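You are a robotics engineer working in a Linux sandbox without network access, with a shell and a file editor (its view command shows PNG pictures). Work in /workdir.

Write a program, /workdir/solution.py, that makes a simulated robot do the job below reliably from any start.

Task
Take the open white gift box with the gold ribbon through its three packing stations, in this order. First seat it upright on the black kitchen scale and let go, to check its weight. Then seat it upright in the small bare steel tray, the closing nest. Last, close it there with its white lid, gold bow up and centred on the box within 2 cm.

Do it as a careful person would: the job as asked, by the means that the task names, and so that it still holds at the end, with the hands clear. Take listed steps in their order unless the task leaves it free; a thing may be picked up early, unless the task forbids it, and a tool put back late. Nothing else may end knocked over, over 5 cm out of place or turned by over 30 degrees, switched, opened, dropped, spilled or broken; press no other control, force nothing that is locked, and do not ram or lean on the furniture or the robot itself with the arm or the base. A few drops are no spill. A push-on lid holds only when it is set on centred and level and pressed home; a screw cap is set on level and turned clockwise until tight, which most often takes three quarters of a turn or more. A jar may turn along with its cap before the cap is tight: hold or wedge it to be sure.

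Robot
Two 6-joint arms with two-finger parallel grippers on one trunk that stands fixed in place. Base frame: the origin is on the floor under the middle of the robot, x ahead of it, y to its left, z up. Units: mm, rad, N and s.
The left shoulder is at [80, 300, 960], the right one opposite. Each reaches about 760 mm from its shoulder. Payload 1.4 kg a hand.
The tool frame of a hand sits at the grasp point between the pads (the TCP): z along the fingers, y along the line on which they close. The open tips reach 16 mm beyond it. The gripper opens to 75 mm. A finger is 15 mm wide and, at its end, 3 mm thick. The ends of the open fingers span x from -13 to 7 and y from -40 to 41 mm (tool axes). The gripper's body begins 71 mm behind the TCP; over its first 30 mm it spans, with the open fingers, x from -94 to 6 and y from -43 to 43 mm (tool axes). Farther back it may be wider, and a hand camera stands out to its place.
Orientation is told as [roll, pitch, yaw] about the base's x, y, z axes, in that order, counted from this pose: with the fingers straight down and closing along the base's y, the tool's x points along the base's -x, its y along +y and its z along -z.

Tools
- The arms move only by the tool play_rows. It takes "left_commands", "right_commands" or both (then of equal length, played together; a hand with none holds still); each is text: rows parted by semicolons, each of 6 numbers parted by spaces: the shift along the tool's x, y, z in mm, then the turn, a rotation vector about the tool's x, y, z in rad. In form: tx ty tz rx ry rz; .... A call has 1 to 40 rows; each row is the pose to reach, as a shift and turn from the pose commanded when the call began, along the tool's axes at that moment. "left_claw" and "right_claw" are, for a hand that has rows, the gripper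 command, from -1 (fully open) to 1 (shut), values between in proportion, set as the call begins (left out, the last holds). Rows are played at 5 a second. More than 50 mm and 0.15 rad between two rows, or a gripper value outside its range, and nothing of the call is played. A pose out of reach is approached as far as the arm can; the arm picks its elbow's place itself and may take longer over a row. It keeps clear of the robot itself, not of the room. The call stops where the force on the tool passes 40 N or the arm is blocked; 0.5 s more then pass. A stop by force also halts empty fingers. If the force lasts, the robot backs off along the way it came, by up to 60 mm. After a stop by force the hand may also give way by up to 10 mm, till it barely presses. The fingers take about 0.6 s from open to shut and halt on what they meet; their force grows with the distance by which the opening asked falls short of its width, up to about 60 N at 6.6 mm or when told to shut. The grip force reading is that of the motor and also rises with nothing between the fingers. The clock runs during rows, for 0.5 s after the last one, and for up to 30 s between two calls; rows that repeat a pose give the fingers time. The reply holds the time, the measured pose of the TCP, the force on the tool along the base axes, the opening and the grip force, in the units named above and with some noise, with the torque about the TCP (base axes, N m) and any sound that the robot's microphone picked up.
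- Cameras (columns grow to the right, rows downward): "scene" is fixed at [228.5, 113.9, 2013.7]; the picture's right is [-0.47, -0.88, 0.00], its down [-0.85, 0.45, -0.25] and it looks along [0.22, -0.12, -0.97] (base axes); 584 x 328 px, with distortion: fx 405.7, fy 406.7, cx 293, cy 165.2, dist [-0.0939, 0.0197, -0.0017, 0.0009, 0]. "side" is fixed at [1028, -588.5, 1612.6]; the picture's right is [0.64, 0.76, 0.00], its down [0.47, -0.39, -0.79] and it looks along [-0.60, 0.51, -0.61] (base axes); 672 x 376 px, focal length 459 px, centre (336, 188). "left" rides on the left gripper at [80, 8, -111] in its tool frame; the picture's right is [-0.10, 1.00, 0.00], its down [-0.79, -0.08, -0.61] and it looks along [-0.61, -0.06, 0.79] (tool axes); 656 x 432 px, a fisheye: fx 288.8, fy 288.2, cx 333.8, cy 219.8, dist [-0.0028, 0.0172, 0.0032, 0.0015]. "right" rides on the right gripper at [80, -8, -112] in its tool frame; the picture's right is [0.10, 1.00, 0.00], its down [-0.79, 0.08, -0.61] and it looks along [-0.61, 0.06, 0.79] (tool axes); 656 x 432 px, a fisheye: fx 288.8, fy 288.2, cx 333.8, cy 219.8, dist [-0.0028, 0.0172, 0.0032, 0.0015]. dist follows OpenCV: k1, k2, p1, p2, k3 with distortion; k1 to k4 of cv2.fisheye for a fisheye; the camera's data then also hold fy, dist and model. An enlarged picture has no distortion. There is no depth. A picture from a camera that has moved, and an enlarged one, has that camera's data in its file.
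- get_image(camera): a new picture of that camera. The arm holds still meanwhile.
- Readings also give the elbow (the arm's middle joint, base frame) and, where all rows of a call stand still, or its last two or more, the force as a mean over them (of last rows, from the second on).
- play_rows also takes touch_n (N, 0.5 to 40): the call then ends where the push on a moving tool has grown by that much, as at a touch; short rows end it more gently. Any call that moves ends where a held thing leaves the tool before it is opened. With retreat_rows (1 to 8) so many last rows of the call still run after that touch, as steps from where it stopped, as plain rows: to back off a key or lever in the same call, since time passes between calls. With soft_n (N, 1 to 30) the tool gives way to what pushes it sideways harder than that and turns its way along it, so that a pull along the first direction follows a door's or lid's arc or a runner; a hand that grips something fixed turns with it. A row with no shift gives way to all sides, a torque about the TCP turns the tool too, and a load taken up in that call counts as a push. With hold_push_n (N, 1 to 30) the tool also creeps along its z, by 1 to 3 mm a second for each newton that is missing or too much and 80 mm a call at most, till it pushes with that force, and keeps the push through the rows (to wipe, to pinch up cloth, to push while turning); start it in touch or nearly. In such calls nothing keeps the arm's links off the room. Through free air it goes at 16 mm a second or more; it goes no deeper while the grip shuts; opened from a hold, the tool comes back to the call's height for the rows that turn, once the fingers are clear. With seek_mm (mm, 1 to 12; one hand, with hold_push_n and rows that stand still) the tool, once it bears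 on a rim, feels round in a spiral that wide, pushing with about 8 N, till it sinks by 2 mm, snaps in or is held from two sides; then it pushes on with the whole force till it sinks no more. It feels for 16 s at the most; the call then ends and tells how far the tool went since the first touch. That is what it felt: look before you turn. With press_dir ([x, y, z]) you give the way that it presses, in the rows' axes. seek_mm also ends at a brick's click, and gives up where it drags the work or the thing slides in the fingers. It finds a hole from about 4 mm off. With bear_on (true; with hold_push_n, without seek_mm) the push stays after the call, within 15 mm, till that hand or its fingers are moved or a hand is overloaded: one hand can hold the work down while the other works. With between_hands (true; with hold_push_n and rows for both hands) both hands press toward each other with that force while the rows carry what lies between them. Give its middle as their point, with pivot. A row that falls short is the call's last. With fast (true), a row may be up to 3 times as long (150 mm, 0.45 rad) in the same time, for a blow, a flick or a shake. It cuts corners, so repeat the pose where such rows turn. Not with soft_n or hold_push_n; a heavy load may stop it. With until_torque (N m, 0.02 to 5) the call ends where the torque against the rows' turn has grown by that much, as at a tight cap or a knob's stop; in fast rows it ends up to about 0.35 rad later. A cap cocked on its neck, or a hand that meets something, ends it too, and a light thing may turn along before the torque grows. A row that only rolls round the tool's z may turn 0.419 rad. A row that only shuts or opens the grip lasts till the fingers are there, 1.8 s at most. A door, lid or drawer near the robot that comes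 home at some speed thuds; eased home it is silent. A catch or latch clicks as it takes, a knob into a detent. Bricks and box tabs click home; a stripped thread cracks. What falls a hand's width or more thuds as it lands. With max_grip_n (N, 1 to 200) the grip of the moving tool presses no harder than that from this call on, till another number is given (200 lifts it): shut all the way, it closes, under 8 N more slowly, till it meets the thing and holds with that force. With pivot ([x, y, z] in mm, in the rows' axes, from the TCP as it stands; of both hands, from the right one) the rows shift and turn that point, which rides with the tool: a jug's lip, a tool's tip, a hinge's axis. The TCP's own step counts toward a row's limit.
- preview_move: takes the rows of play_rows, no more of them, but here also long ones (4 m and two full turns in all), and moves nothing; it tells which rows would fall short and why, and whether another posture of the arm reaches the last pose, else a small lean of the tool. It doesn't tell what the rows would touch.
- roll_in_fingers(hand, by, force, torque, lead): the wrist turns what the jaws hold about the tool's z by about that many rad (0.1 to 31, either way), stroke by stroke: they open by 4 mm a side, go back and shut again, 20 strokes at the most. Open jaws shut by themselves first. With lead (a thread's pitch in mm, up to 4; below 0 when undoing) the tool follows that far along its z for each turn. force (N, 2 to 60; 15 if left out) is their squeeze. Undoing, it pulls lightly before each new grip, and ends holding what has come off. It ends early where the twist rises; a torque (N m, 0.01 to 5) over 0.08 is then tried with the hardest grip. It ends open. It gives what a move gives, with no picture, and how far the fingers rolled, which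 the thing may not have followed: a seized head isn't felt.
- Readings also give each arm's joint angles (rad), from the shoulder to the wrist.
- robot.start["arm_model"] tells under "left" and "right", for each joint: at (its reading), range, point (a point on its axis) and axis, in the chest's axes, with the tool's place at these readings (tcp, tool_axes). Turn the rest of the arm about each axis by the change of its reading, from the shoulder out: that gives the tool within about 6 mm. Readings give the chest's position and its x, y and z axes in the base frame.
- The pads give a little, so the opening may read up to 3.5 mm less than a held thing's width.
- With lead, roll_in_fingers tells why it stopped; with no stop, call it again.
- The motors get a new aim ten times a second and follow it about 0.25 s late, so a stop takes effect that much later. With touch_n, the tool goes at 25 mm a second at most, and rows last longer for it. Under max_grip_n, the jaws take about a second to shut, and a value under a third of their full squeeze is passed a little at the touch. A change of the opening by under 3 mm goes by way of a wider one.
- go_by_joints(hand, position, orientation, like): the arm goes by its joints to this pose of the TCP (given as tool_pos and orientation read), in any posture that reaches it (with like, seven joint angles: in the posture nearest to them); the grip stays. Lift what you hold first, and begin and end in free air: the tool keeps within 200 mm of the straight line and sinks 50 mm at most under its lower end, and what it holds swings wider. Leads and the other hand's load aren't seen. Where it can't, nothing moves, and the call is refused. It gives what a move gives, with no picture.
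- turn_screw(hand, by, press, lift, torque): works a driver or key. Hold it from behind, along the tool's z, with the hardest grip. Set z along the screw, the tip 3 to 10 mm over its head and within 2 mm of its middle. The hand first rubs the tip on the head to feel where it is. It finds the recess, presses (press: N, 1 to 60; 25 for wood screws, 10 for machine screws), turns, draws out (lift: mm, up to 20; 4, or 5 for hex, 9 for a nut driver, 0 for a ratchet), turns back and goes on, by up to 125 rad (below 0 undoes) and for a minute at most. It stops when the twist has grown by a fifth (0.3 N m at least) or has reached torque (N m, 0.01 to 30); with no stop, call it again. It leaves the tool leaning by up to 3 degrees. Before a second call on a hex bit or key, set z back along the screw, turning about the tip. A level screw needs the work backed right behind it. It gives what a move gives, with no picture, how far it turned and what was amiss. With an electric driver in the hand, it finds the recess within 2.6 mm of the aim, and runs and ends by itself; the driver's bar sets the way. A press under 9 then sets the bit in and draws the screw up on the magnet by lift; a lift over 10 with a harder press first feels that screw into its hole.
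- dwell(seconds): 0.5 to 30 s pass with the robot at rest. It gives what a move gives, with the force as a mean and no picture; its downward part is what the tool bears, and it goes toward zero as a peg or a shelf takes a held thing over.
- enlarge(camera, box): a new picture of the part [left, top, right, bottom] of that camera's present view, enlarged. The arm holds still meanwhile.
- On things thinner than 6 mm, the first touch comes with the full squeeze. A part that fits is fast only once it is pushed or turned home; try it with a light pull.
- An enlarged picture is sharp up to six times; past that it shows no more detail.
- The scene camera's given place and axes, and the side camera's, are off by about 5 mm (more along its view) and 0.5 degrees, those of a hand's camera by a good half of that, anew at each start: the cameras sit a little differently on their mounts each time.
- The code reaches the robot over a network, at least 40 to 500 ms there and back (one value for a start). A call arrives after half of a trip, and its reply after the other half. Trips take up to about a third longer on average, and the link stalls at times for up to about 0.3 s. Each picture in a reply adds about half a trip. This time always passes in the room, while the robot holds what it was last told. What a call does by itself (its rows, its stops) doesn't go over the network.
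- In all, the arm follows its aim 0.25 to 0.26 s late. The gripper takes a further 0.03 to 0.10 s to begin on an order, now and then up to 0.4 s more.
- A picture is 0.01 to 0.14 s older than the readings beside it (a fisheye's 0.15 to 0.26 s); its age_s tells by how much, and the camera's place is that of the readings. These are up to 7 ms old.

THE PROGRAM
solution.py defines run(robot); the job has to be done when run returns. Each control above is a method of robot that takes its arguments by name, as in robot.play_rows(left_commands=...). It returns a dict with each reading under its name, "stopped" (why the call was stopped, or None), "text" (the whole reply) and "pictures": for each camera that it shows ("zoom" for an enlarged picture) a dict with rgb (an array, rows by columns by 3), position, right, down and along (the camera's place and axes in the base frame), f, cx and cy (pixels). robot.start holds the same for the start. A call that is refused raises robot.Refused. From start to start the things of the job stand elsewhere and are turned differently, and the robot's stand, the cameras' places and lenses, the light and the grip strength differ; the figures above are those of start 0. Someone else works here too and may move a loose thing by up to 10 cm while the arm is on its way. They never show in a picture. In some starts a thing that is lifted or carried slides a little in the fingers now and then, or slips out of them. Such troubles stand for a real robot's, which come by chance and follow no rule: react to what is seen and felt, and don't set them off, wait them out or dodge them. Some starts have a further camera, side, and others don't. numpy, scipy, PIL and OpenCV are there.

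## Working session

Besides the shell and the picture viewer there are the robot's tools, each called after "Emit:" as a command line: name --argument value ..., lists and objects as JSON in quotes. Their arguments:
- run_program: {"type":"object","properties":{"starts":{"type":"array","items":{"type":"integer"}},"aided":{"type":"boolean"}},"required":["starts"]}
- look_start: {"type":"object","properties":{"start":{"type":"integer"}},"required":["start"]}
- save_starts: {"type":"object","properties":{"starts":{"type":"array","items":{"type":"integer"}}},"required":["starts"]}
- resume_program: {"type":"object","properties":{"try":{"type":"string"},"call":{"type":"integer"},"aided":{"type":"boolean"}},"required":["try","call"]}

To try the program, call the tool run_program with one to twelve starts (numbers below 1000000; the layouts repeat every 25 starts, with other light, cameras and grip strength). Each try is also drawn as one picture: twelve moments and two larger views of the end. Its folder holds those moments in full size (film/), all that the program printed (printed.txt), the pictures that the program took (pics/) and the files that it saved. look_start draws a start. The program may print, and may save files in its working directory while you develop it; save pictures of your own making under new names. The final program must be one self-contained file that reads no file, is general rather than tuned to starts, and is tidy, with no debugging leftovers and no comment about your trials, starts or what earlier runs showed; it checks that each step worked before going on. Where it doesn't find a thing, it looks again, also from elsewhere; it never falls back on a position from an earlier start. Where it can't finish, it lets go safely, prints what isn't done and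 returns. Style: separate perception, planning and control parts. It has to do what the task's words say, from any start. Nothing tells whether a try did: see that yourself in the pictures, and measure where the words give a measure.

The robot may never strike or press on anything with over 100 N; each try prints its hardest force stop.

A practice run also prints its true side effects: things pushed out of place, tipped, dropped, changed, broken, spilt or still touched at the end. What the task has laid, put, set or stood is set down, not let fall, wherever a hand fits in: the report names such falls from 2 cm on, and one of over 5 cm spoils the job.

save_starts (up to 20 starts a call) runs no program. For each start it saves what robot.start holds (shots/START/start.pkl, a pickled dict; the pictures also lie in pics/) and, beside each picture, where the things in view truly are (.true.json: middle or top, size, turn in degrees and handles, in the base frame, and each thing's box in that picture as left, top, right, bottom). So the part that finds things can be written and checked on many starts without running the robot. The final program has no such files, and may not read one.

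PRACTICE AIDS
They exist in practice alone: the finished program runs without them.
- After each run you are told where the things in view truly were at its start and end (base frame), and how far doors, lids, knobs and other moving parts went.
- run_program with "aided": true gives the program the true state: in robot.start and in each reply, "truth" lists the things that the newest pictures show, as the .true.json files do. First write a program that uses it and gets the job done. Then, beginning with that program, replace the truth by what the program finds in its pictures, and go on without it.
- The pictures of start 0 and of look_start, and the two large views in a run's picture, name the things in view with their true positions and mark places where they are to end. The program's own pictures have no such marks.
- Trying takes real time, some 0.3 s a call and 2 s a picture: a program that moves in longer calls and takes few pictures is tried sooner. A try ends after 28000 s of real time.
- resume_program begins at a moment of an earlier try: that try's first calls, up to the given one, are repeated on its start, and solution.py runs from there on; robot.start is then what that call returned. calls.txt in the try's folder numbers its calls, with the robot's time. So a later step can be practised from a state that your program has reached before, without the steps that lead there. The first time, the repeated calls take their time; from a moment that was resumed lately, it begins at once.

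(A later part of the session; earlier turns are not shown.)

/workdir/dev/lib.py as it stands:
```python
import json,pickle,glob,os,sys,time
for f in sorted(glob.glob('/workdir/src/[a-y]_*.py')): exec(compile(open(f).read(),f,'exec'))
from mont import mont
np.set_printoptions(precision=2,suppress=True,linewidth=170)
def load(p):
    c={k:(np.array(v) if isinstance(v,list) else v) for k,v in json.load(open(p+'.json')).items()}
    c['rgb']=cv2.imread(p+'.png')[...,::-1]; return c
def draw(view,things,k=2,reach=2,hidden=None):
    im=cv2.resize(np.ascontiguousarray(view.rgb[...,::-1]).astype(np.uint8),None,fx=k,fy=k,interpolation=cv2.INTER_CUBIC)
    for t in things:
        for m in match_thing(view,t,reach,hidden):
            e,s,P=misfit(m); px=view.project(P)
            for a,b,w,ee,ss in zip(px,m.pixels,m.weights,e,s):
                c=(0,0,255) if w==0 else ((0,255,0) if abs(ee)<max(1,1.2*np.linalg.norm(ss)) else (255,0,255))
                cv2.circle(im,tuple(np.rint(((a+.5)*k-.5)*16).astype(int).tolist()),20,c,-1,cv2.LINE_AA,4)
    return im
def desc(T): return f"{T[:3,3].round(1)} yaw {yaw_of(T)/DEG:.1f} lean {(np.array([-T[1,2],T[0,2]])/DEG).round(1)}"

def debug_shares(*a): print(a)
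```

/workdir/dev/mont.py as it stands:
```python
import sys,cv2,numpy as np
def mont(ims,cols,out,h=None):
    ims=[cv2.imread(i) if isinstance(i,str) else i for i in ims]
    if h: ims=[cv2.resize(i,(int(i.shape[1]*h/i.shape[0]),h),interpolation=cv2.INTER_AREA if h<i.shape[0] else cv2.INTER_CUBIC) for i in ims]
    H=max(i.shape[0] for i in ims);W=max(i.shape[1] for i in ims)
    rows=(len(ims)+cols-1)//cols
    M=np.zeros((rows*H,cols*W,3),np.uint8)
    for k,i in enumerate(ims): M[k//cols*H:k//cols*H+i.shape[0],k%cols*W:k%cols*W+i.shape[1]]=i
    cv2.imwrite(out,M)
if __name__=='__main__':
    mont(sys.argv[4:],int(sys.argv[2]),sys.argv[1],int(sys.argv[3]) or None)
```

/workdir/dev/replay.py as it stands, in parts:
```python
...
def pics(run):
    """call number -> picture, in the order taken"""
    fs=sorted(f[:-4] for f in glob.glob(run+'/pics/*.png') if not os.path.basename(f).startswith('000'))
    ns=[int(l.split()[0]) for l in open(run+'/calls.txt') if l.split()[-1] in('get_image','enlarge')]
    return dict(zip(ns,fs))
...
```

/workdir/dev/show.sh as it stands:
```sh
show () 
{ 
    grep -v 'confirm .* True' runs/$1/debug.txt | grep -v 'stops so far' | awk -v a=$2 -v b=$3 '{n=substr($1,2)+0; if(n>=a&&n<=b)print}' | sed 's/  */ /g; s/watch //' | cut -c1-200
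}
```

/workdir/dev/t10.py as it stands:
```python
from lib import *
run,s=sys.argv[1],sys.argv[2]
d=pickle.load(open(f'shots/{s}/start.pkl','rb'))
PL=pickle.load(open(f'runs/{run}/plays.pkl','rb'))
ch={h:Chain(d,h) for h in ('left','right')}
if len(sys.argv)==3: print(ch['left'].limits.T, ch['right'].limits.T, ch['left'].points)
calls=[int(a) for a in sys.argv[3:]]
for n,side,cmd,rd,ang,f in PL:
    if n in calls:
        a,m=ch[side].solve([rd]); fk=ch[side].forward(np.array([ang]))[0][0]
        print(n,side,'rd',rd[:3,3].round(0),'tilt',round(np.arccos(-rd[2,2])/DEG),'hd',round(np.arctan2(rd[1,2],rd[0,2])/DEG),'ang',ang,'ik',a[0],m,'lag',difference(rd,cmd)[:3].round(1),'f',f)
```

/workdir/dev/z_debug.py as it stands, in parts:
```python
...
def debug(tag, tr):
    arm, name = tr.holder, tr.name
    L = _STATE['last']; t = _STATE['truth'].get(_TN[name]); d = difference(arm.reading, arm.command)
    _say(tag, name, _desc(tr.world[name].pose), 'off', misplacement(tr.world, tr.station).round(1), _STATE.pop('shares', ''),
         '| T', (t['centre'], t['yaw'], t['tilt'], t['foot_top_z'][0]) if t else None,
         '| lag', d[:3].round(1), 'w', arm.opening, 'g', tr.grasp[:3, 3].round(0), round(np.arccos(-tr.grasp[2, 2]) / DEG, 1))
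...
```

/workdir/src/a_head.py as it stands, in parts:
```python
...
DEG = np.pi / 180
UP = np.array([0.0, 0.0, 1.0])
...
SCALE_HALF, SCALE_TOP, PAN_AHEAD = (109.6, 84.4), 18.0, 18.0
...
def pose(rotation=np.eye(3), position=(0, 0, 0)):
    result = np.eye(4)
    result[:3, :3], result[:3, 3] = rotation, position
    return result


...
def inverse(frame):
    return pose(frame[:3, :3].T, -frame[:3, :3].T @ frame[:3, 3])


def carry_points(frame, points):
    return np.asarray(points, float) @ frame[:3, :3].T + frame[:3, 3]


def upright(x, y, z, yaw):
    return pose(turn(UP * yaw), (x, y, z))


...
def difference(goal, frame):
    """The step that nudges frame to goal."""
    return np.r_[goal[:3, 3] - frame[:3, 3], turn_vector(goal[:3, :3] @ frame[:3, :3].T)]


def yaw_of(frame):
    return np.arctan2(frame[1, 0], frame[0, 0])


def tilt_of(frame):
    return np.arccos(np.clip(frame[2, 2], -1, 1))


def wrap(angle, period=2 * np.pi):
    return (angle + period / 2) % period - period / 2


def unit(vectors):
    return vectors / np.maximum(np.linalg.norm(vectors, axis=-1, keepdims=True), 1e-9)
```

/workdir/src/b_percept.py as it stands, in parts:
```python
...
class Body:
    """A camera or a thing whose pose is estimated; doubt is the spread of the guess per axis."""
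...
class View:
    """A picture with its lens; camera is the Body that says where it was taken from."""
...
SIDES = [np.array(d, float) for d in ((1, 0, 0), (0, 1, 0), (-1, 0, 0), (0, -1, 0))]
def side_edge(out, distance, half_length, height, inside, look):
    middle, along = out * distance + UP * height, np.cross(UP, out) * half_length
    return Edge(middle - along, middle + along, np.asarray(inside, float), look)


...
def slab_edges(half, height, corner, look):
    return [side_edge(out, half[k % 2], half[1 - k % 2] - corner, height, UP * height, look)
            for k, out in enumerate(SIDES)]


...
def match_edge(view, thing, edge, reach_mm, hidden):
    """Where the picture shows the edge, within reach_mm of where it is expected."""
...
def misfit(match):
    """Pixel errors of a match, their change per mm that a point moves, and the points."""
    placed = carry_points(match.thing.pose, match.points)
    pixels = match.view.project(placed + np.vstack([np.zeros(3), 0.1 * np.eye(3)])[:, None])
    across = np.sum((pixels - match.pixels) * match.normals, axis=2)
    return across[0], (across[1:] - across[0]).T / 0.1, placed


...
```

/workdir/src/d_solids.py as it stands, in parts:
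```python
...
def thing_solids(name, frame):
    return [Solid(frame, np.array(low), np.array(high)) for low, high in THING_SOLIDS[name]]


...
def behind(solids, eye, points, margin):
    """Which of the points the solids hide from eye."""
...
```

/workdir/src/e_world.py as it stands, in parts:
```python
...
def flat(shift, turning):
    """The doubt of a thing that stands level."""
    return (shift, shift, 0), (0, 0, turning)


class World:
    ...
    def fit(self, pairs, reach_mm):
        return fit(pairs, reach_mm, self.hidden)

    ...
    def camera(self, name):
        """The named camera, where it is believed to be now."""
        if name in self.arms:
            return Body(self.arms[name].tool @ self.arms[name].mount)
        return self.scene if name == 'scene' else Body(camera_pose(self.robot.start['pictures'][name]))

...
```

View /workdir/v/m.png

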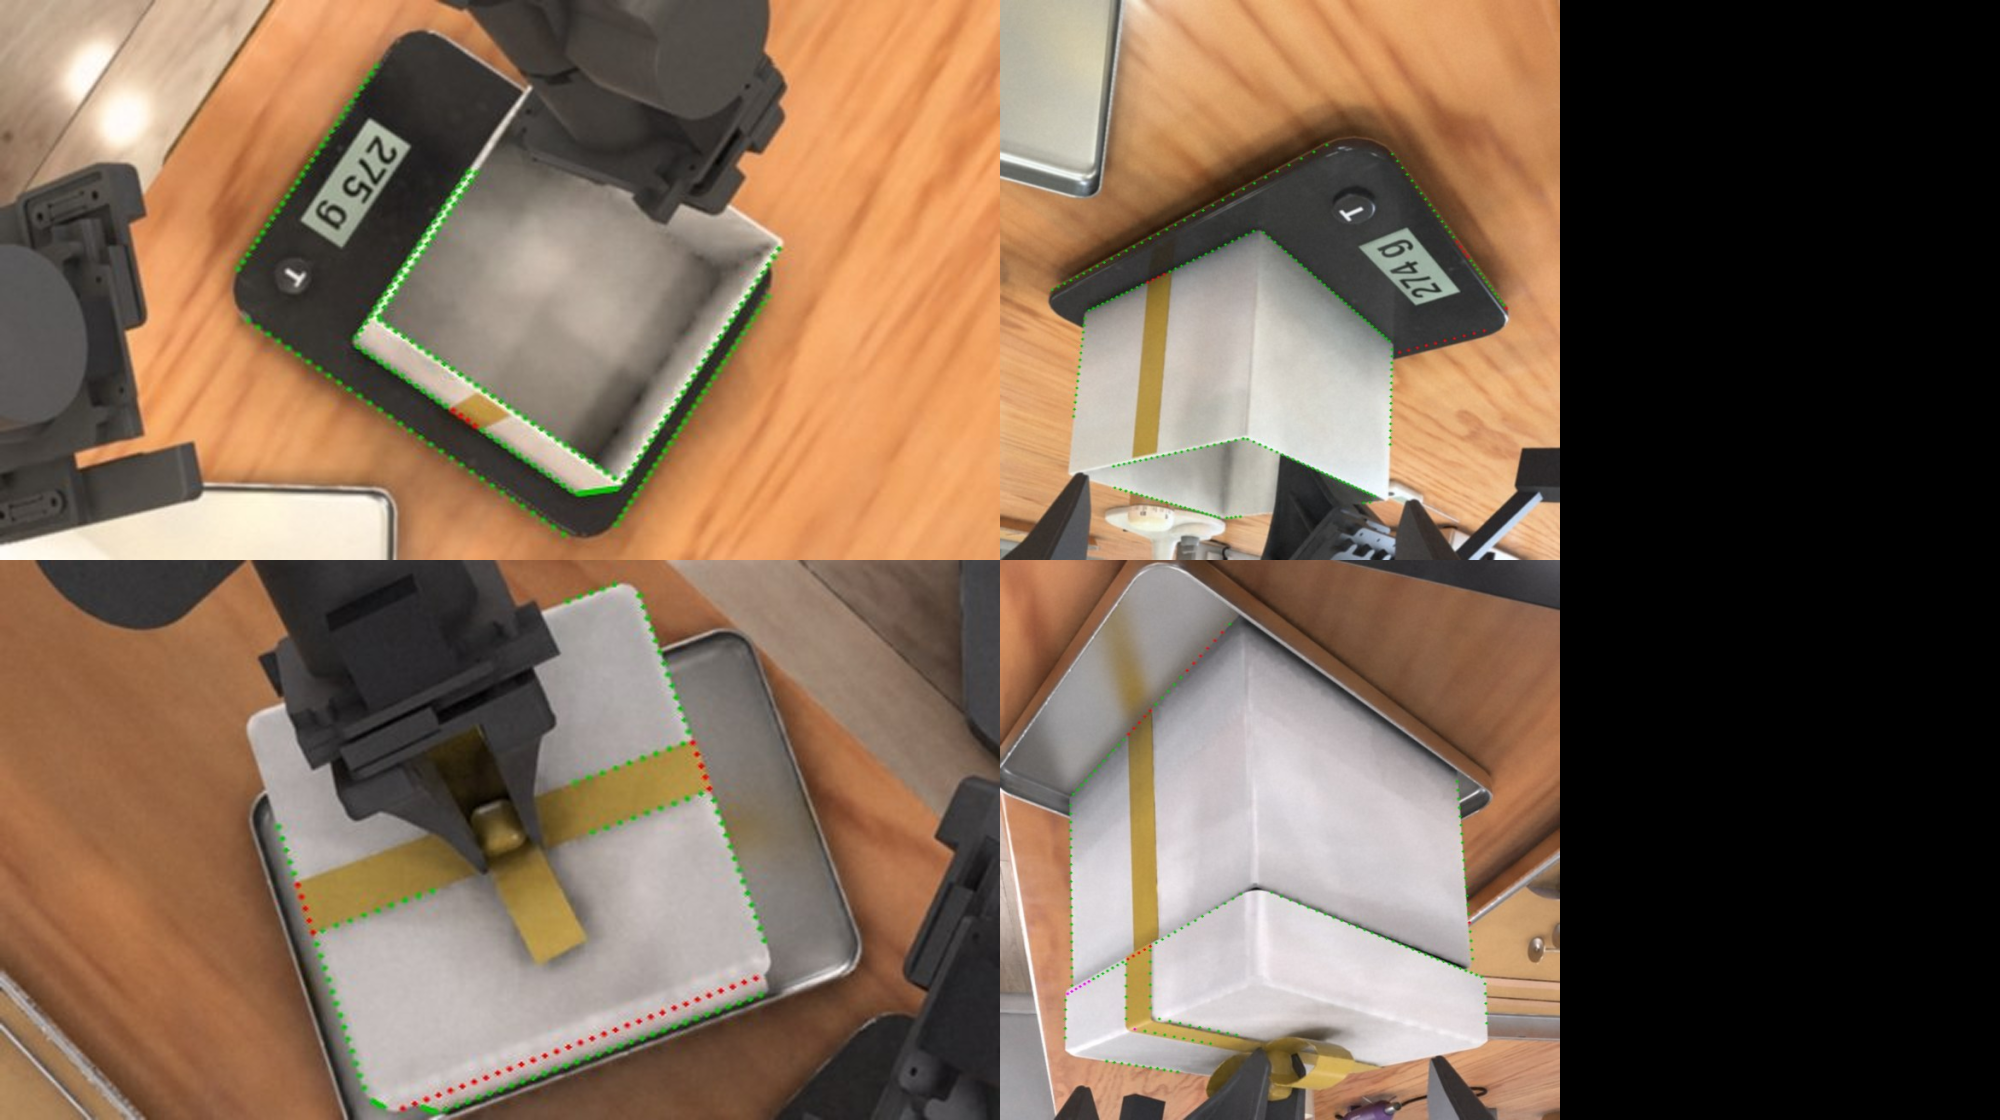

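```bash
cd /workdir; cat > dev/t12.py <<'EOF'
from lib import *
rows=[]
for run in sorted(glob.glob('runs/01[1-9]_start*')) if len(sys.argv)<2 else sys.argv[1:]:
    F=pickle.load(open(run+'/fits.pkl','rb')); seq={}
    for f in F:
        p=f['pairs']
        if len(p)==4 and [q[3] for q in p]==['lid_edges']*2+['box_edges']*2:
            n=p[1][0]; sc=sum(f['result'])
            if n not in seq or sc>seq[n][0]+0.05: seq[n]=(sc,f['after'][p[0][2]][0],f['after'][p[2][2]][0],f['after'][p[1][1]][0],f['after'][p[0][1]][0])
    ns=sorted(seq)
    for a,b in zip(ns,ns[1:]):
        def rel(k):
            _,L,B,C,S=seq[k]; d=inverse(B)@L
            return d[:3,3],wrap(yaw_of(d),90*DEG)/DEG,tilt_of(L)/DEG
        (pa,ya,ta),(pb,yb,tb)=rel(a),rel(b)
        if b-a==3 and 97<pa[2]<113 and pb[2]<pa[2]-1.5 and np.abs(pa[:2]).max()<2.2 and (pb[2]<95 or tb>1):
            B,C,S=seq[a][2:]
            w=unit(carry_points(inverse(B),C[:3,3])[:2]); s=carry_points(inverse(B),S[:3,3]); s=s[:2]/s[2]
            print(run[5:],a,'OK ' if pb[2]<95 else 'BLK','before',pa,f'{ya:.1f} t{ta:.1f}','after',pb,f'{yb:.1f} t{tb:.1f}','watcher',w,'scene',s)
EOF
python3 dev/t12.py
```

```text
011_start15 139 OK  before [ -0.48   1.38 105.81] 0.0 t0.3 after [-0.31 -0.4  93.2 ] -0.2 t0.3 watcher [-0.28  0.96] scene [-0.15  0.18]
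011_start5 128 OK  before [  0.05   0.72 105.68] 0.3 t0.2 after [ 0.34  0.41 89.28] 0.4 t0.5 watcher [0.82 0.57] scene [-0.05 -0.04]
011_start6 131 OK  before [ -0.28  -0.11 104.97] 0.1 t0.0 after [-0.4  -0.52 88.6 ] 0.4 t0.1 watcher [-0.43  0.9 ] scene [-0.33  0.03]
012_start1 129 OK  before [  0.87   0.37 104.58] 0.0 t0.1 after [ 0.09  0.03 89.89] 0.0 t0.3 watcher [0.02 1.  ] scene [-0.16  0.48]
012_start10 140 OK  before [ -0.85  -0.   101.29] 0.5 t0.5 after [-0.82 -0.2  86.19] 0.4 t0.3 watcher [0.88 0.48] scene [0.17 0.25]
012_start12 122 BLK before [ 0.62 -0.75 97.74] 0.1 t0.7 after [ 1.5  -0.83 95.25] 0.0 t2.1 watcher [0.88 0.47] scene [-0.02 -0.09]
012_start12 131 BLK before [ -0.2    0.34 104.4 ] 0.1 t0.1 after [ 0.24 -0.45 97.99] 0.4 t1.4 watcher [0.88 0.47] scene [-0.02 -0.09]
012_start12 143 BLK before [  0.05   1.   107.  ] -0.1 t0.2 after [ 1.12 -0.4  97.79] 0.1 t1.0 watcher [0.88 0.48] scene [-0.02 -0.09]
012_start12 224 BLK before [  0.37   0.91 104.01] 0.2 t0.3 after [ 0.83  0.09 97.12] 0.4 t1.0 watcher [0.89 0.46] scene [-0.02 -0.08]
012_start12 268 OK  before [  0.82   0.35 102.61] 0.3 t0.4 after [ 0.26 -0.25 88.03] 0.4 t0.3 watcher [0.89 0.46] scene [-0.02 -0.08]
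012_start13 299 OK  before [ -0.34   1.08 105.87] -0.2 t0.6 after [-0.51  0.46 90.68] -0.1 t0.8 watcher [-1.    0.04] scene [-0.04 -0.02]
012_start13 314 OK  before [  0.47  -1.05 104.46] -0.0 t0.4 after [-0.24 -0.79 92.  ] 0.2 t0.7 watcher [-1.    0.04] scene [-0.04 -0.02]
012_start13 329 BLK before [  0.17  -0.37 104.37] -0.1 t0.4 after [-0.13  0.57 98.6 ] 0.1 t1.0 watcher [-1.    0.04] scene [-0.04 -0.02]
012_start13 335 BLK before [ -0.35   0.22 111.54] 0.0 t0.6 after [-0.78  0.7  98.48] 0.2 t1.1 watcher [-1.    0.04] scene [-0.04 -0.03]
012_start13 338 OK  before [-0.78  0.7  98.48] 0.2 t1.1 after [-1.41  0.68 94.2 ] 0.7 t1.7 watcher [-1.    0.04] scene [-0.04 -0.03]
012_start13 480 OK  before [ -1.2   -0.74 104.14] 0.0 t0.2 after [-0.89 -0.82 88.64] 0.0 t0.1 watcher [-1.    0.05] scene [-0.04 -0.02]
012_start16 126 BLK before [ -0.64   0.99 103.96] 0.1 t0.1 after [ -0.48   1.44 100.29] 0.3 t1.3 watcher [-0.69  0.73] scene [-0.07  0.17]
012_start16 138 BLK before [  0.39  -0.11 103.23] 0.1 t0.1 after [  0.25   0.61 101.01] 0.4 t1.6 watcher [-0.69  0.73] scene [-0.07  0.17]
012_start16 150 BLK before [ -0.18   0.17 104.6 ] -0.1 t0.1 after [-0.46  0.61 98.76] -0.2 t1.7 watcher [-0.68  0.73] scene [-0.07  0.17]
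012_start16 159 BLK before [ -0.69   0.36 103.79] 0.2 t0.1 after [  0.06   0.99 100.89] 0.3 t1.4 watcher [-0.69  0.72] scene [-0.07  0.17]
012_start16 203 OK  before [ -0.58  -0.47 105.4 ] 0.1 t0.3 after [-0.82 -0.   89.94] 0.1 t0.4 watcher [-0.7   0.71] scene [-0.07  0.17]
012_start16 221 OK  before [  0.09  -0.39 105.39] 0.1 t0.2 after [ 0.46  0.24 89.01] 0.1 t0.0 watcher [-0.7   0.72] scene [-0.07  0.17]
012_start17 158 OK  before [ -0.51  -0.17 106.03] -0.0 t0.3 after [-0.2  -0.2  91.91] -0.0 t0.1 watcher [-0.28  0.96] scene [-0.01  0.1 ]
012_start3 117 OK  before [-0.15 -0.25 97.4 ] 0.2 t0.2 after [-0.43  0.42 80.9 ] 0.1 t0.5 watcher [0.82 0.58] scene [-0.13 -0.25]
012_start4 141 OK  before [ -0.31   0.94 106.1 ] -0.1 t0.2 after [ 0.24 -0.27 88.78] -0.1 t0.3 watcher [-1.   -0.06] scene [0.15 0.11]
012_start8 156 BLK before [ 0.22 -0.54 99.94] 0.4 t0.7 after [-0.33 -0.04 97.61] 1.1 t1.2 watcher [-0.67  0.74] scene [-0.14  0.04]
012_start8 200 BLK before [ 0.64 -0.56 97.4 ] 0.2 t0.7 after [ 1.04  0.38 95.85] -0.1 t3.3 watcher [-0.68  0.73] scene [-0.14  0.04]
012_start8 209 OK  before [ -0.46  -0.14 111.13] -0.0 t0.1 after [-0.31 -0.44 94.21] 0.1 t1.0 watcher [-0.68  0.73] scene [-0.15  0.04]
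012_start9 369 OK  before [ -0.12  -0.27 105.3 ] -0.1 t0.4 after [-0.29 -0.97 87.21] -0.0 t0.7 watcher [-0.66  0.75] scene [0.04 0.33]
```

```bash
cd /workdir; cat > dev/t13.py <<'EOF'
from lib import *
from replay import pics
import re,lib
def far_edges(eye): return [e for e,out,k in zip(slab_edges(SCALE_HALF, SCALE_TOP - 1, 18, 'dark'),SIDES,range(4)) if eye@out<SCALE_HALF[k%2]]
ims=[]
for run in sorted(glob.glob('runs/012_start*')):
    L=[l for l in open(run+'/debug.txt') if 'done box' in l]
    if not L: continue
    n=int(re.match(r'\[(\d+)',L[0]).group(1))
    F=pickle.load(open(run+'/fits.pkl','rb')); P=pics(run)
    f=[f for f in F if len(f['pairs'])==4 and f['pairs'][1][0]==n][-1]; p=f['pairs']
    if p[2][3]!='scale_edges': continue
    vs=View(load(P[p[0][0]]),Body(f['after'][p[0][1]][0])); cam=Body(f['after'][p[1][1]][0],8,2*DEG); vw=View(load(P[n]),cam)
    B=f['after'][p[0][2]][0]; box=Body(upright(*B[:2,3],928,yaw_of(B)),*flat(3,1*DEG),edges=box_edges)
    S=f['known']['scale']; sc=Body(S,edges=far_edges)
    hid=lambda v,t,pts: behind(thing_solids('box',box.pose),v.camera.pose[:3,3],pts,1.5) if t is sc else np.zeros(len(pts),bool)
    r=fit([(vs,box),(vw,box)],6,hid)
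    eye=carry_points(inverse(S),cam.pose[:3,3]); out=[]
    for k,o in enumerate(SIDES):
        near=eye@o>SCALE_HALF[k%2]; h=6 if near else 17
        m=match_edge(vw,sc,side_edge(o,SCALE_HALF[k%2],SCALE_HALF[1-k%2]-18,h,UP*17,'dark'),8,hid)
        if m is None or (m.weights>0).sum()<4: continue
        e,s,_=misfit(m); g=m.weights>0
        el=np.degrees(np.arctan2(eye[2],abs(eye@o-SCALE_HALF[k%2])))
        out.append(f"{'near' if near else 'far'}{k} el{el:.0f} z={h-np.median(e[g]/s[g,2]):.1f}")
    print(run[5:],np.round(r,2),difference(cam.pose,cam.guess)[:3],' '.join(out))
EOF
python3 dev/t13.py
```

```text
012_start1 [0.99 0.96] [1.11 1.83 1.6 ] far0 el44 z=16.5 far1 el24 z=18.1 far2 el89 z=37.9 near3 el35 z=14.0
012_start10 [0.99 0.97] [ 1.8  -0.61  0.33] far0 el40 z=16.2 far1 el30 z=17.7 near2 el83 z=15.3
012_start12 [1.   0.76] [4.15 2.48 0.56] far0 el45 z=17.2 far2 el86 z=7.5
012_start13 [0.98 0.98] [ 0.29 -0.74  0.88] far0 el33 z=16.8 far1 el31 z=19.5 near2 el64 z=17.2
012_start16 [1.   0.98] [ 1.08  0.22 -1.16] far0 el41 z=16.8 far1 el32 z=17.5 near2 el83 z=15.9 near3 el51 z=13.9
012_start17 [1.   0.97] [ 1.04 -0.01 -2.73] far0 el40 z=16.5 far1 el31 z=17.2 near2 el83 z=18.6 near3 el50 z=14.4
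012_start3 [0.98 0.98] [4.01 0.43 2.17] far0 el44 z=17.5 far1 el24 z=17.1 far2 el89 z=-4.9 near3 el35 z=13.1
012_start4 [0.98 0.98] [ 1.29 -1.24  2.04] far0 el34 z=17.5 far1 el32 z=19.6 near2 el65 z=18.5
012_start8 [0.98 0.98] [ 1.98 -0.26  2.46] far0 el41 z=16.3 far1 el31 z=17.0 near2 el84 z=9.9 near3 el49 z=13.2
012_start9 [1.   0.98] [0.17 1.43 2.39] far0 el33 z=16.8 far1 el32 z=19.3 near2 el64 z=16.8
```

```bash
cd /workdir; grep -E '^\[(16[0-9]|17[0-9])\]' runs/012_start11/debug.txt | grep -v 'stops so' | cut -c1-200; ls runs/012_start11/fit_1[67]*; python3 dev/mont.py v/m.png 2 480 runs/012_start11/fit_16[3-9].jpg runs/012_start11/fit_17[0-5].jpg
```

```text
[161] TROUBLE the left arm ended a move early: out of reach 
[163] confirm box False [0.25, 0.24] [627.6 141.5 959. ] y0.1 l[1.2 1.2]
[165] confirm box True [0.68, 0.73] [590.9 -68.4 914. ] y3.9 l[-0. -0.]
[166] confirm tray True [1.0] [587.6 -67.  910. ] y2.3 l[0. 0.]
[167] confirm scale True [1.0] [611.5 147.  910. ] y-0.3 l[0. 0.]
[168] confirm lid True [0.87] [ 603.7 -255.1  910. ] y127.5 l[0. 0.]
[169] confirm lid True [0.87] [ 603.6 -255.   910. ] y127.5 l[0. 0.]
[170] confirm box True [0.68, 0.74] [590.8 -68.4 914. ] y3.9 l[-0. -0.]
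[171] confirm scale True [1.0] [611.4 147.  910. ] y-0.3 l[0. 0.]
[172] confirm tray True [1.0] [587.6 -67.  910. ] y2.3 l[0. 0.]
[175] sight left box False tries 9 [np.float64(0.42), np.float64(0.14), np.float64(0.07), np.float64(0.0), np.float64(0.09), np.float64(0.18), np.float64(0.27), np.float64(0.42), np.float64(0.42)] shi
[175] TROUBLE the left hand does not see the box where it was 
[177] confirm lid True [0.87] [ 603.6 -255.   910. ] y127.5 l[ 0. -0.]
[178] confirm box True [0.68, 0.69] [590.8 -68.4 914. ] y3.9 l[-0. -0.]
[179] confirm scale True [1.0] [611.4 147.  910. ] y-0.3 l[0. 0.]
runs/012_start11/fit_163.jpg
runs/012_start11/fit_165.jpg
runs/012_start11/fit_166.jpg
runs/012_start11/fit_167.jpg
runs/012_start11/fit_168.jpg
runs/012_start11/fit_169.jpg
runs/012_start11/fit_170.jpg
runs/012_start11/fit_171.jpg
runs/012_start11/fit_172.jpg
runs/012_start11/fit_175.jpg
runs/012_start11/fit_177.jpg
runs/012_start11/fit_178.jpg
runs/012_start11/fit_179.jpg
```

View /workdir/v/m.png

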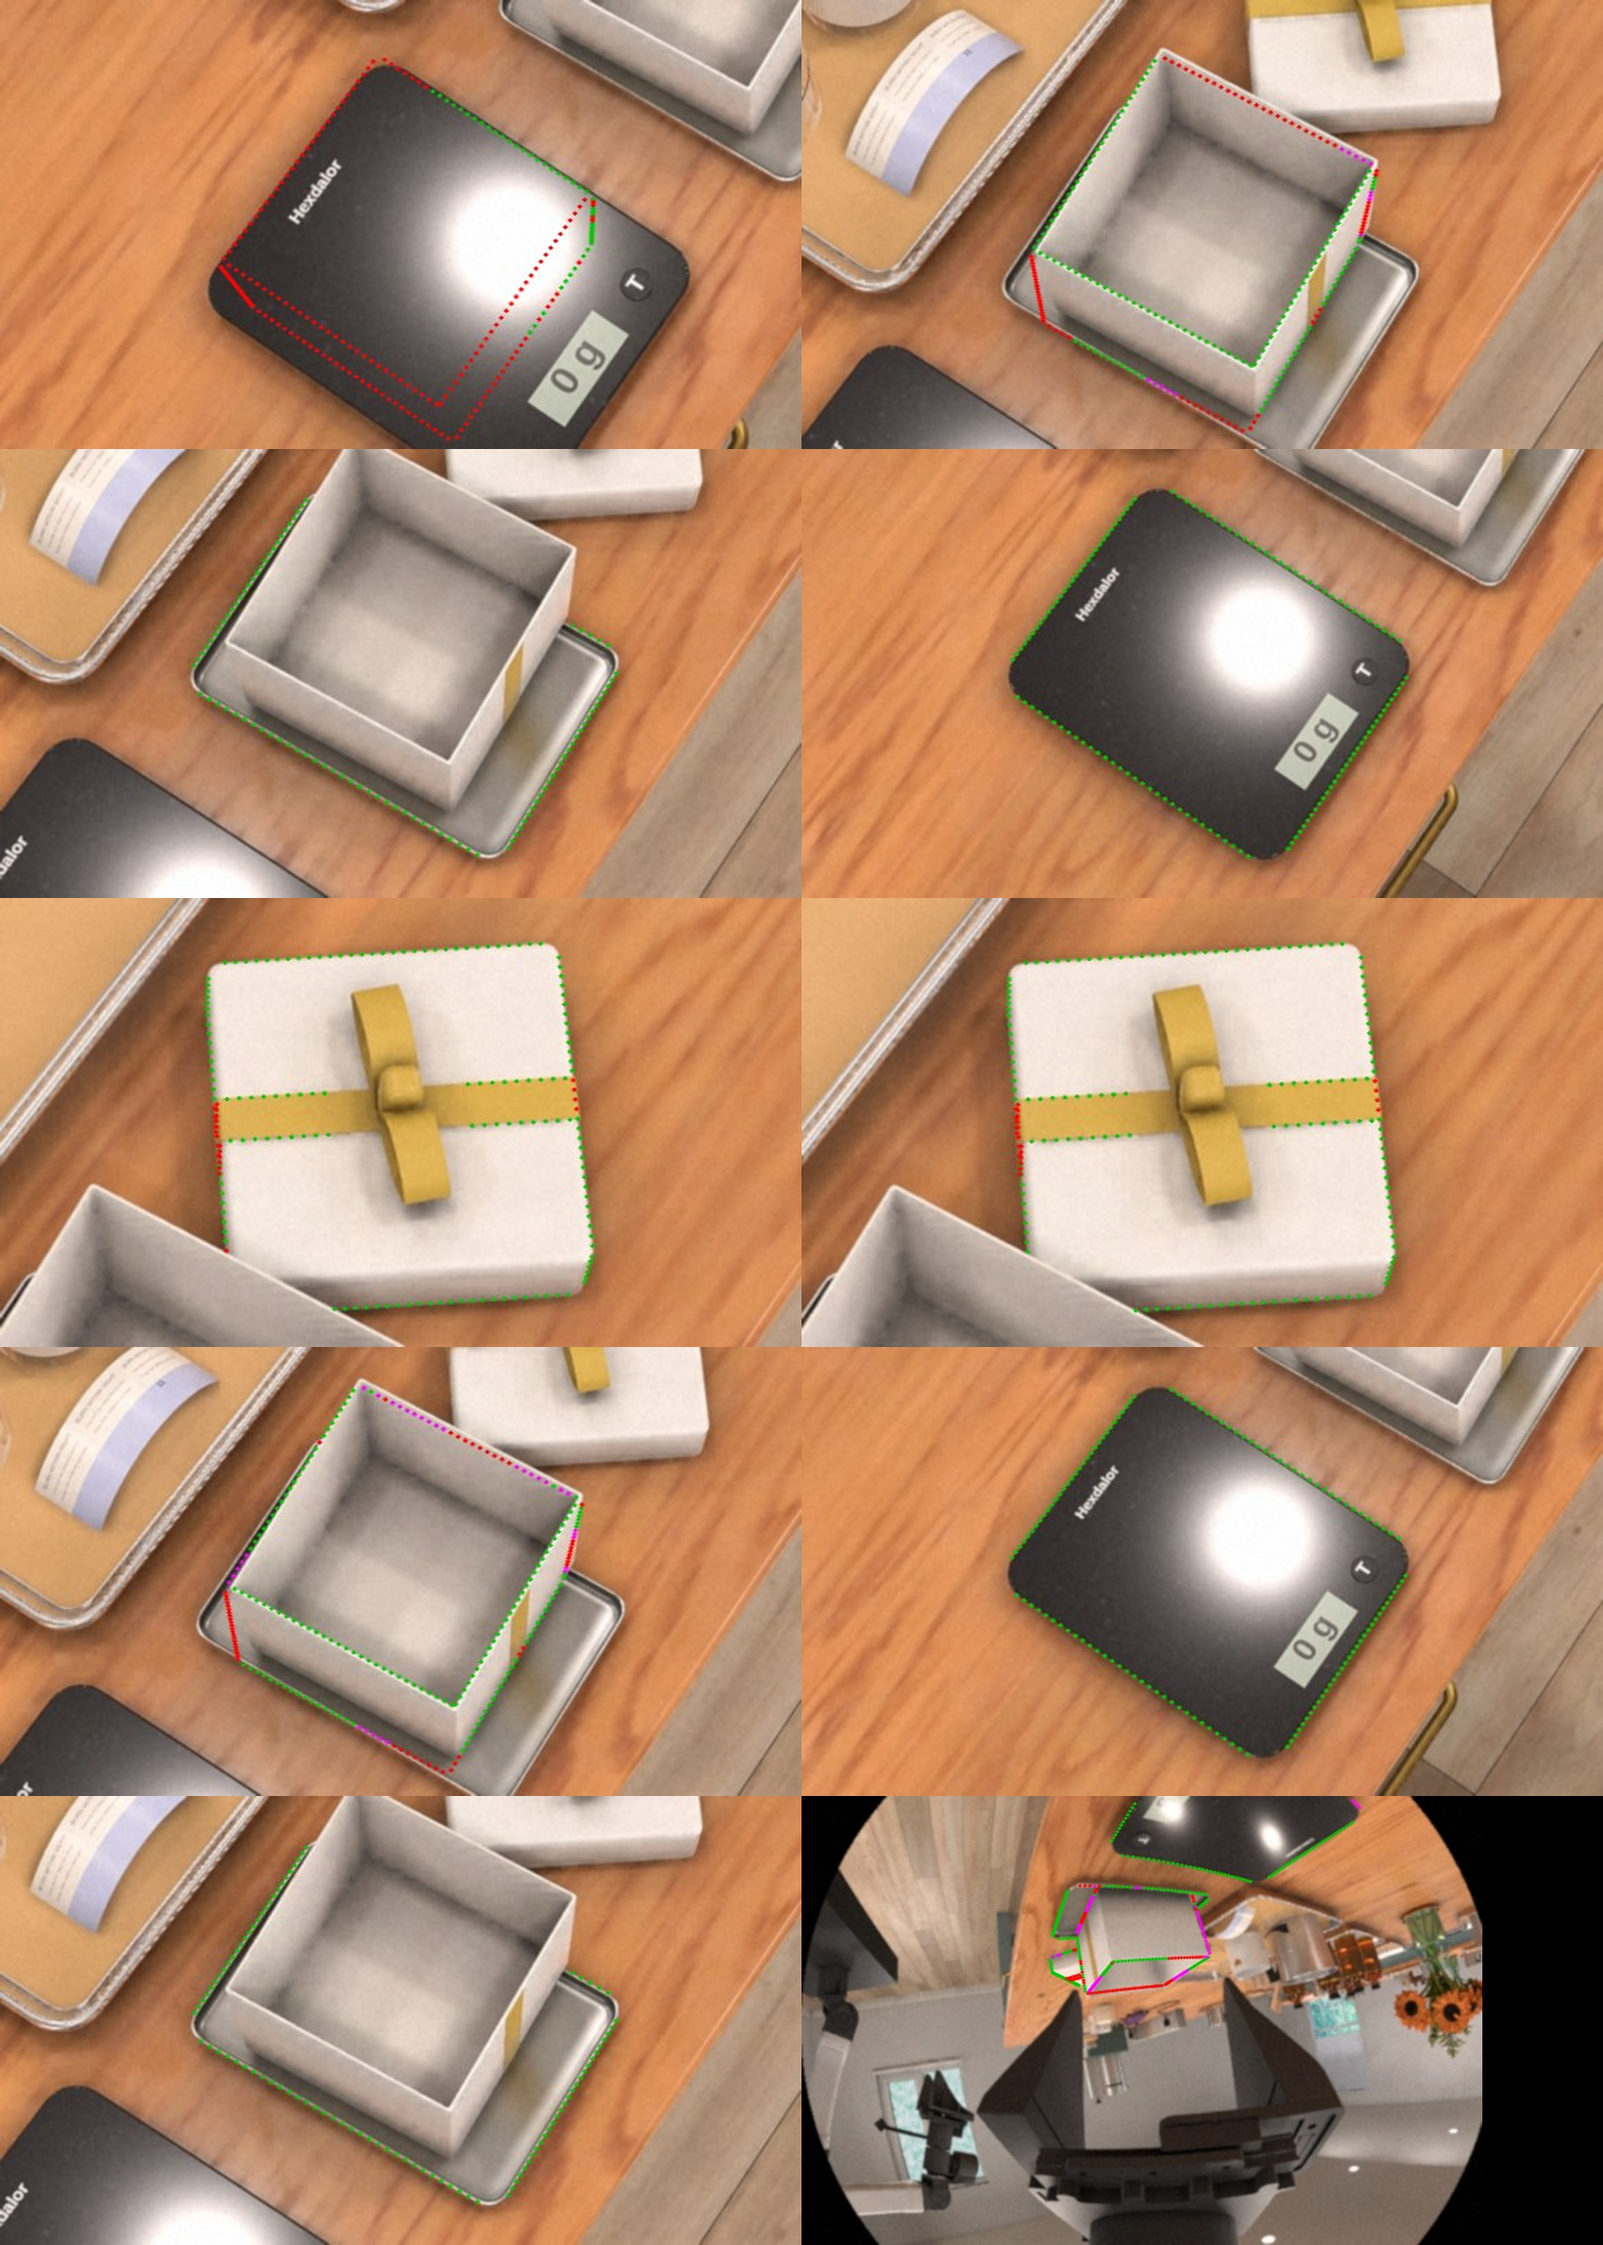

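```bash
cd /workdir; . dev/show.sh; show 012_start13 284 392 | cut -c1-185; python3 dev/t10.py 012_start13 13 365 366 367 368 369 370 371 | sed 's/ik \[[^]]*\]//' | cut -c1-170
```

```text
[286] lid [ 533.3 -267. 1060.9] y14.6 l[-2.8 -1.1] off [235.7 142.7 79.7] [0.97 0.93 0.96 1. ]x1 | T ([542.0, -268.0, 1085.0], 15.0, 2, 1056.0) | lag [-3.6 1.8 6.7] w 16.8 g [-6. -7. 40
[290] lid [ 522.6 -28. 1043. ] y32.4 l[-4.6 -1.6] off [ 6. 0.3 64.7] [0.9 0.82 0. 1. ]x1 | T ([532.0, -28.0, 1064.0], 33.0, 1, 1036.0) | lag [1.4 2.4 0.5] w 16.6 g [-5. -3. 40.] 47.3
[293] lid [ 519.8 -22.2 1020. ] y32.4 l[3. 1.9] off [ 1.5 0.9 39.1] [0.95 0.94 0. 0.99]x1 | T ([530.0, -25.0, 1045.0], 32.0, 4, 1013.0) | lag [ 1.1 2.8 -1. ] w 16.6 g [-6. -1. 44.] 46.8
[296] lid [ 519.3 -23.8 1026.1] y32.9 l[ 0. -0.] off [ 0.3 1. 41.2] [0.93 0.94 0. 0.99]x1 | T ([528.0, -25.0, 1051.0], 33.0, 1, 1024.0) | lag [0.8 2.7 2.1] w 16.6 g [-6. -1. 45.] 46.9
[299] lid [ 521. -22.9 1019.9] y32.6 l[0.6 0. ] off [ 0.6 1.3 35.8] [0.95 0.95 0. 0.99]x1 | T ([530.0, -24.0, 1045.0], 33.0, 1, 1017.0) | lag [1.7 3.2 0.8] w 16.6 g [-6. -0. 44.] 46.7
[302] lid [ 520.5 -23.3 1004.7] y32.7 l[ 0.8 -0.1] off [ 0.7 0.6 20.9] [0.95 0.96 0. 0.9 ]x1 | T ([529.0, -24.0, 1029.0], 33.0, 1, 1002.0) | lag [0.9 2.8 0.5] w 16.6 g [-6. -0. 43.] 46.
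[305] lid [520.4 -23.5 988.4] y32.7 l[ 0.6 -0.1] off [0.4 0.2 4.4] [0.94 0.96 0. 0.7 ]x4 | T ([529.0, -25.0, 1012.0], 33.0, 1, 985.0) | lag [ 1.1 2.7 -0.2] w 16.6 g [-6. -0. 43.] 46.4
[308] lid [522.4 -22.7 989.1] y32.8 l[ 1. -1.1] off [0.6 1.5 6.1] [0.94 0.96 0. 0.72]x1 | T ([531.0, -24.0, 1013.0], 33.0, 2, 984.0) | lag [2.1 3.2 8.3] w 16.6 g [-6. -0. 43.] 46.4
[311] lid [ 521.9 -22.1 1026.3] y32.7 l[ 0.6 -0.9] off [ 1.2 1.5 42.6] [0.93 0.94 0. 1. ]x1 | T ([530.0, -23.0, 1051.0], 33.0, 1, 1023.0) | lag [0.9 3. 1.3] w 16.6 g [-6. -1. 44.] 46.9
[314] lid [ 520.6 -25. 1018.5] y32.7 l[0.2 0.3] off [ 0.5 1.1 34.1] [0.94 0.95 0. 0.99]x1 | T ([530.0, -26.0, 1043.0], 33.0, 1, 1016.0) | lag [1. 2.3 0.5] w 16.6 g [-6. -0. 44.] 46.8
[317] lid [ 520.6 -24.3 1006. ] y32.9 l[0.7 0.2] off [ 0.5 1. 22. ] [0.94 0.96 0. 0.92]x1 | T ([530.0, -25.0, 1030.0], 33.0, 1, 1003.0) | lag [0.7 2.6 3.4] w 16.6 g [-6. -0. 43.] 46.9
[320] lid [521.4 -23.8 988.2] y33.0 l[0.5 0.4] off [0.4 0.5 3.9] [0.94 0.96 0. 0.72]x1 | T ([530.0, -25.0, 1012.0], 33.0, 1, 985.0) | lag [1.7 3.5 1.2] w 16.6 g [-6. 0. 43.] 46.7
[323] lid [523.3 -22.7 988.9] y33.0 l[ 0.9 -0.6] off [0.9 1.7 5.5] [0.94 0.96 0. 0.72]x1 | T ([532.0, -24.0, 1012.0], 33.0, 1, 984.0) | lag [2.8 4.2 9.1] w 16.6 g [-6. 0. 42.] 46.8
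[326] lid [ 522.8 -21.9 1024. ] y32.9 l[ 0.6 -0.4] off [ 1.5 2.1 40. ] [0.92 0.95 0. 0.99]x1 | T ([531.0, -23.0, 1049.0], 33.0, 1, 1021.0) | lag [0.9 2.9 0.6] w 16.6 g [-6. -1. 45.] 47.
[329] lid [ 521.6 -24.3 1018.4] y32.6 l[0.3 0.3] off [ 0.2 0.4 34. ] [0.94 0.96 0. 0.99]x1 | T ([531.0, -25.0, 1043.0], 33.0, 1, 1016.0) | lag [ 1.1 2.4 -0.2] w 16.6 g [-6. -1. 44.] 47.
[332] lid [ 522.3 -23.4 1012.6] y32.8 l[ 0.9 -0.4] off [ 0.3 0.7 29.2] [0.92 0.95 0. 0.99]x1 | T ([531.0, -25.0, 1037.0], 33.0, 1, 1008.0) | lag [0.7 3.1 8.5] w 16.6 g [-6. -0. 43.] 47.
[335] lid [ 521.9 -23.3 1025.5] y32.7 l[ 0.5 -0.5] off [ 0.4 0.2 41.4] [0.95 0.95 0. 0.99]x1 | T ([531.0, -24.0, 1050.0], 33.0, 1, 1022.0) | lag [1. 2.8 0.5] w 16.6 g [-6. -1. 44.] 47.5
[338] lid [ 522.3 -22.7 1012.5] y32.8 l[ 1. -0.4] off [ 1. 0.9 29.2] [0.95 0.95 0. 0.99]x1 | T ([531.0, -24.0, 1037.0], 33.0, 1, 1009.0) | lag [1.2 3.1 3.1] w 16.6 g [-6. -0. 44.] 47.4
[341] lid [ 522.5 -21.5 1008.2] y33.2 l[0.8 1.5] off [ 2.2 1.5 25.8] [0.95 0.96 0. 0.95]x1 | T ([532.0, -23.0, 1032.0], 33.0, 2, 1003.0) | lag [ 2.8 4.8 14.4] w 16.8 g [-6. -0. 43.] 50.
[344] lid [ 522.1 -20.7 1024.9] y33.1 l[0.3 1.7] off [ 2.2 2.7 42.7] [0.92 0.92 0. 0.99]x1 | T ([532.0, -22.0, 1049.0], 33.0, 2, 1019.0) | lag [ 0.8 3.1 -1.2] w 16.8 g [-7. -1. 44.] 51.
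[351] TROUBLE the lid does not go down onto the box 
[353] confirm lid False [0.34, 0.49] [ 522.1 -20.7 1024.9] y33.1 l[0.3 1.7]
[361] sight left box True tries 1 [0.97 1. 0.89 1. ]x1 shift [-7.4 0.4 0.3] twist [-0.6 0.5 -2.9]
[363] sight right lid True tries 1 [0.95 0.1 0.64 0.89]x1 shift [ -9.5 -2.5 -15.9] twist [-0.4 3.7 2.3]
[365] sight right lid True tries 1 [0.94]x1 shift [ -9.8 -3.1 -14.9] twist [-0.1 3.7 2.3]
[367] sight right lid True tries 1 [0.9]x1 shift [ -9.3 -3.1 -15.6] twist [0.3 4.1 2.1]
[368] at grasp lid [ 545.7 -261.1 910. ] y12.4 l[-0. -0.] off [240.7 134.4 -75. ] | T ([555.0, -262.0, 936.0], 12.0, 0, 910.0) | lag [-0.1 3.4 8.3] w 74.5 g [-5. -1. 46.] 45.0
[369] gripped lid [ 545.7 -261.1 910. ] y12.4 l[-0. -0.] off [240.7 134.4 -75. ] | T ([554.0, -258.0, 936.0], 13.0, 0, 910.0) | lag [0.4 3.5 8.3] w 17.0 g [-3. 0. 46.] 45.4
[370] STOPPED stopped in row 11 (right hand): the held thing left the tool; the commanded pose is now the measured one
[374] TROUBLE the right arm ended a move early: stopped in row 11 (right hand): the held thing left the tool; the commanded pose is now the measured one 
[382] sight left box True tries 1 [0.97 1. 0.92 1. ]x1 shift [-7.8 0.5 0. ] twist [-0.6 0.4 -2.9]
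[384] sight right lid True tries 9 [0.66 0.78 0.5 0.52]x1 shift [-10.4 -9.5 -25.4] twist [-2. -2.5 2.2]
[386] sight right lid False tries 9 [np.float64(0.94), np.float64(0.94), np.float64(0.93), np.float64(0.93), np.float64(0.94), np.float64(0.94), np.float64(0.94), np.float64(0.94), np.f
[388] TROUBLE the right hand does not see the lid where it was 
366 right rd [ 549. -257.  980.] tilt 50 hd 19 ang [ 0.03  0.27  1.72  0.3   1.33 -0.24]  [1.23] lag [-1.6  2.3  7.8] f [-3.2, -1.7, -0.4]
368 right rd [ 552. -259.  972.] tilt 50 hd 20 ang [ 0.02  0.3   1.71  0.29  1.33 -0.24]  [1.24] lag [-0.1  3.4  8.3] f [-3.8, -0.2, -0.5]
369 right rd [ 552. -258.  972.] tilt 50 hd 20 ang [ 0.02  0.3   1.71  0.29  1.33 -0.24]  [1.24] lag [0.4 3.5 8.3] f [-2.7, -0.1, -0.5]
370 right rd [ 552. -259. 1078.] tilt 50 hd 20 ang [ 0.02  0.3   1.29  0.71  1.33 -0.24]  [0.83] lag [0. 0. 0.] f [3.6, 0.0, 3.0]
371 right rd [ 552. -259. 1078.] tilt 50 hd 20 ang [ 0.02  0.3   1.29  0.71  1.33 -0.24]  [0.82] lag [-0.1  0.  -0.2] f [2.6, -1.4, 1.0]
```

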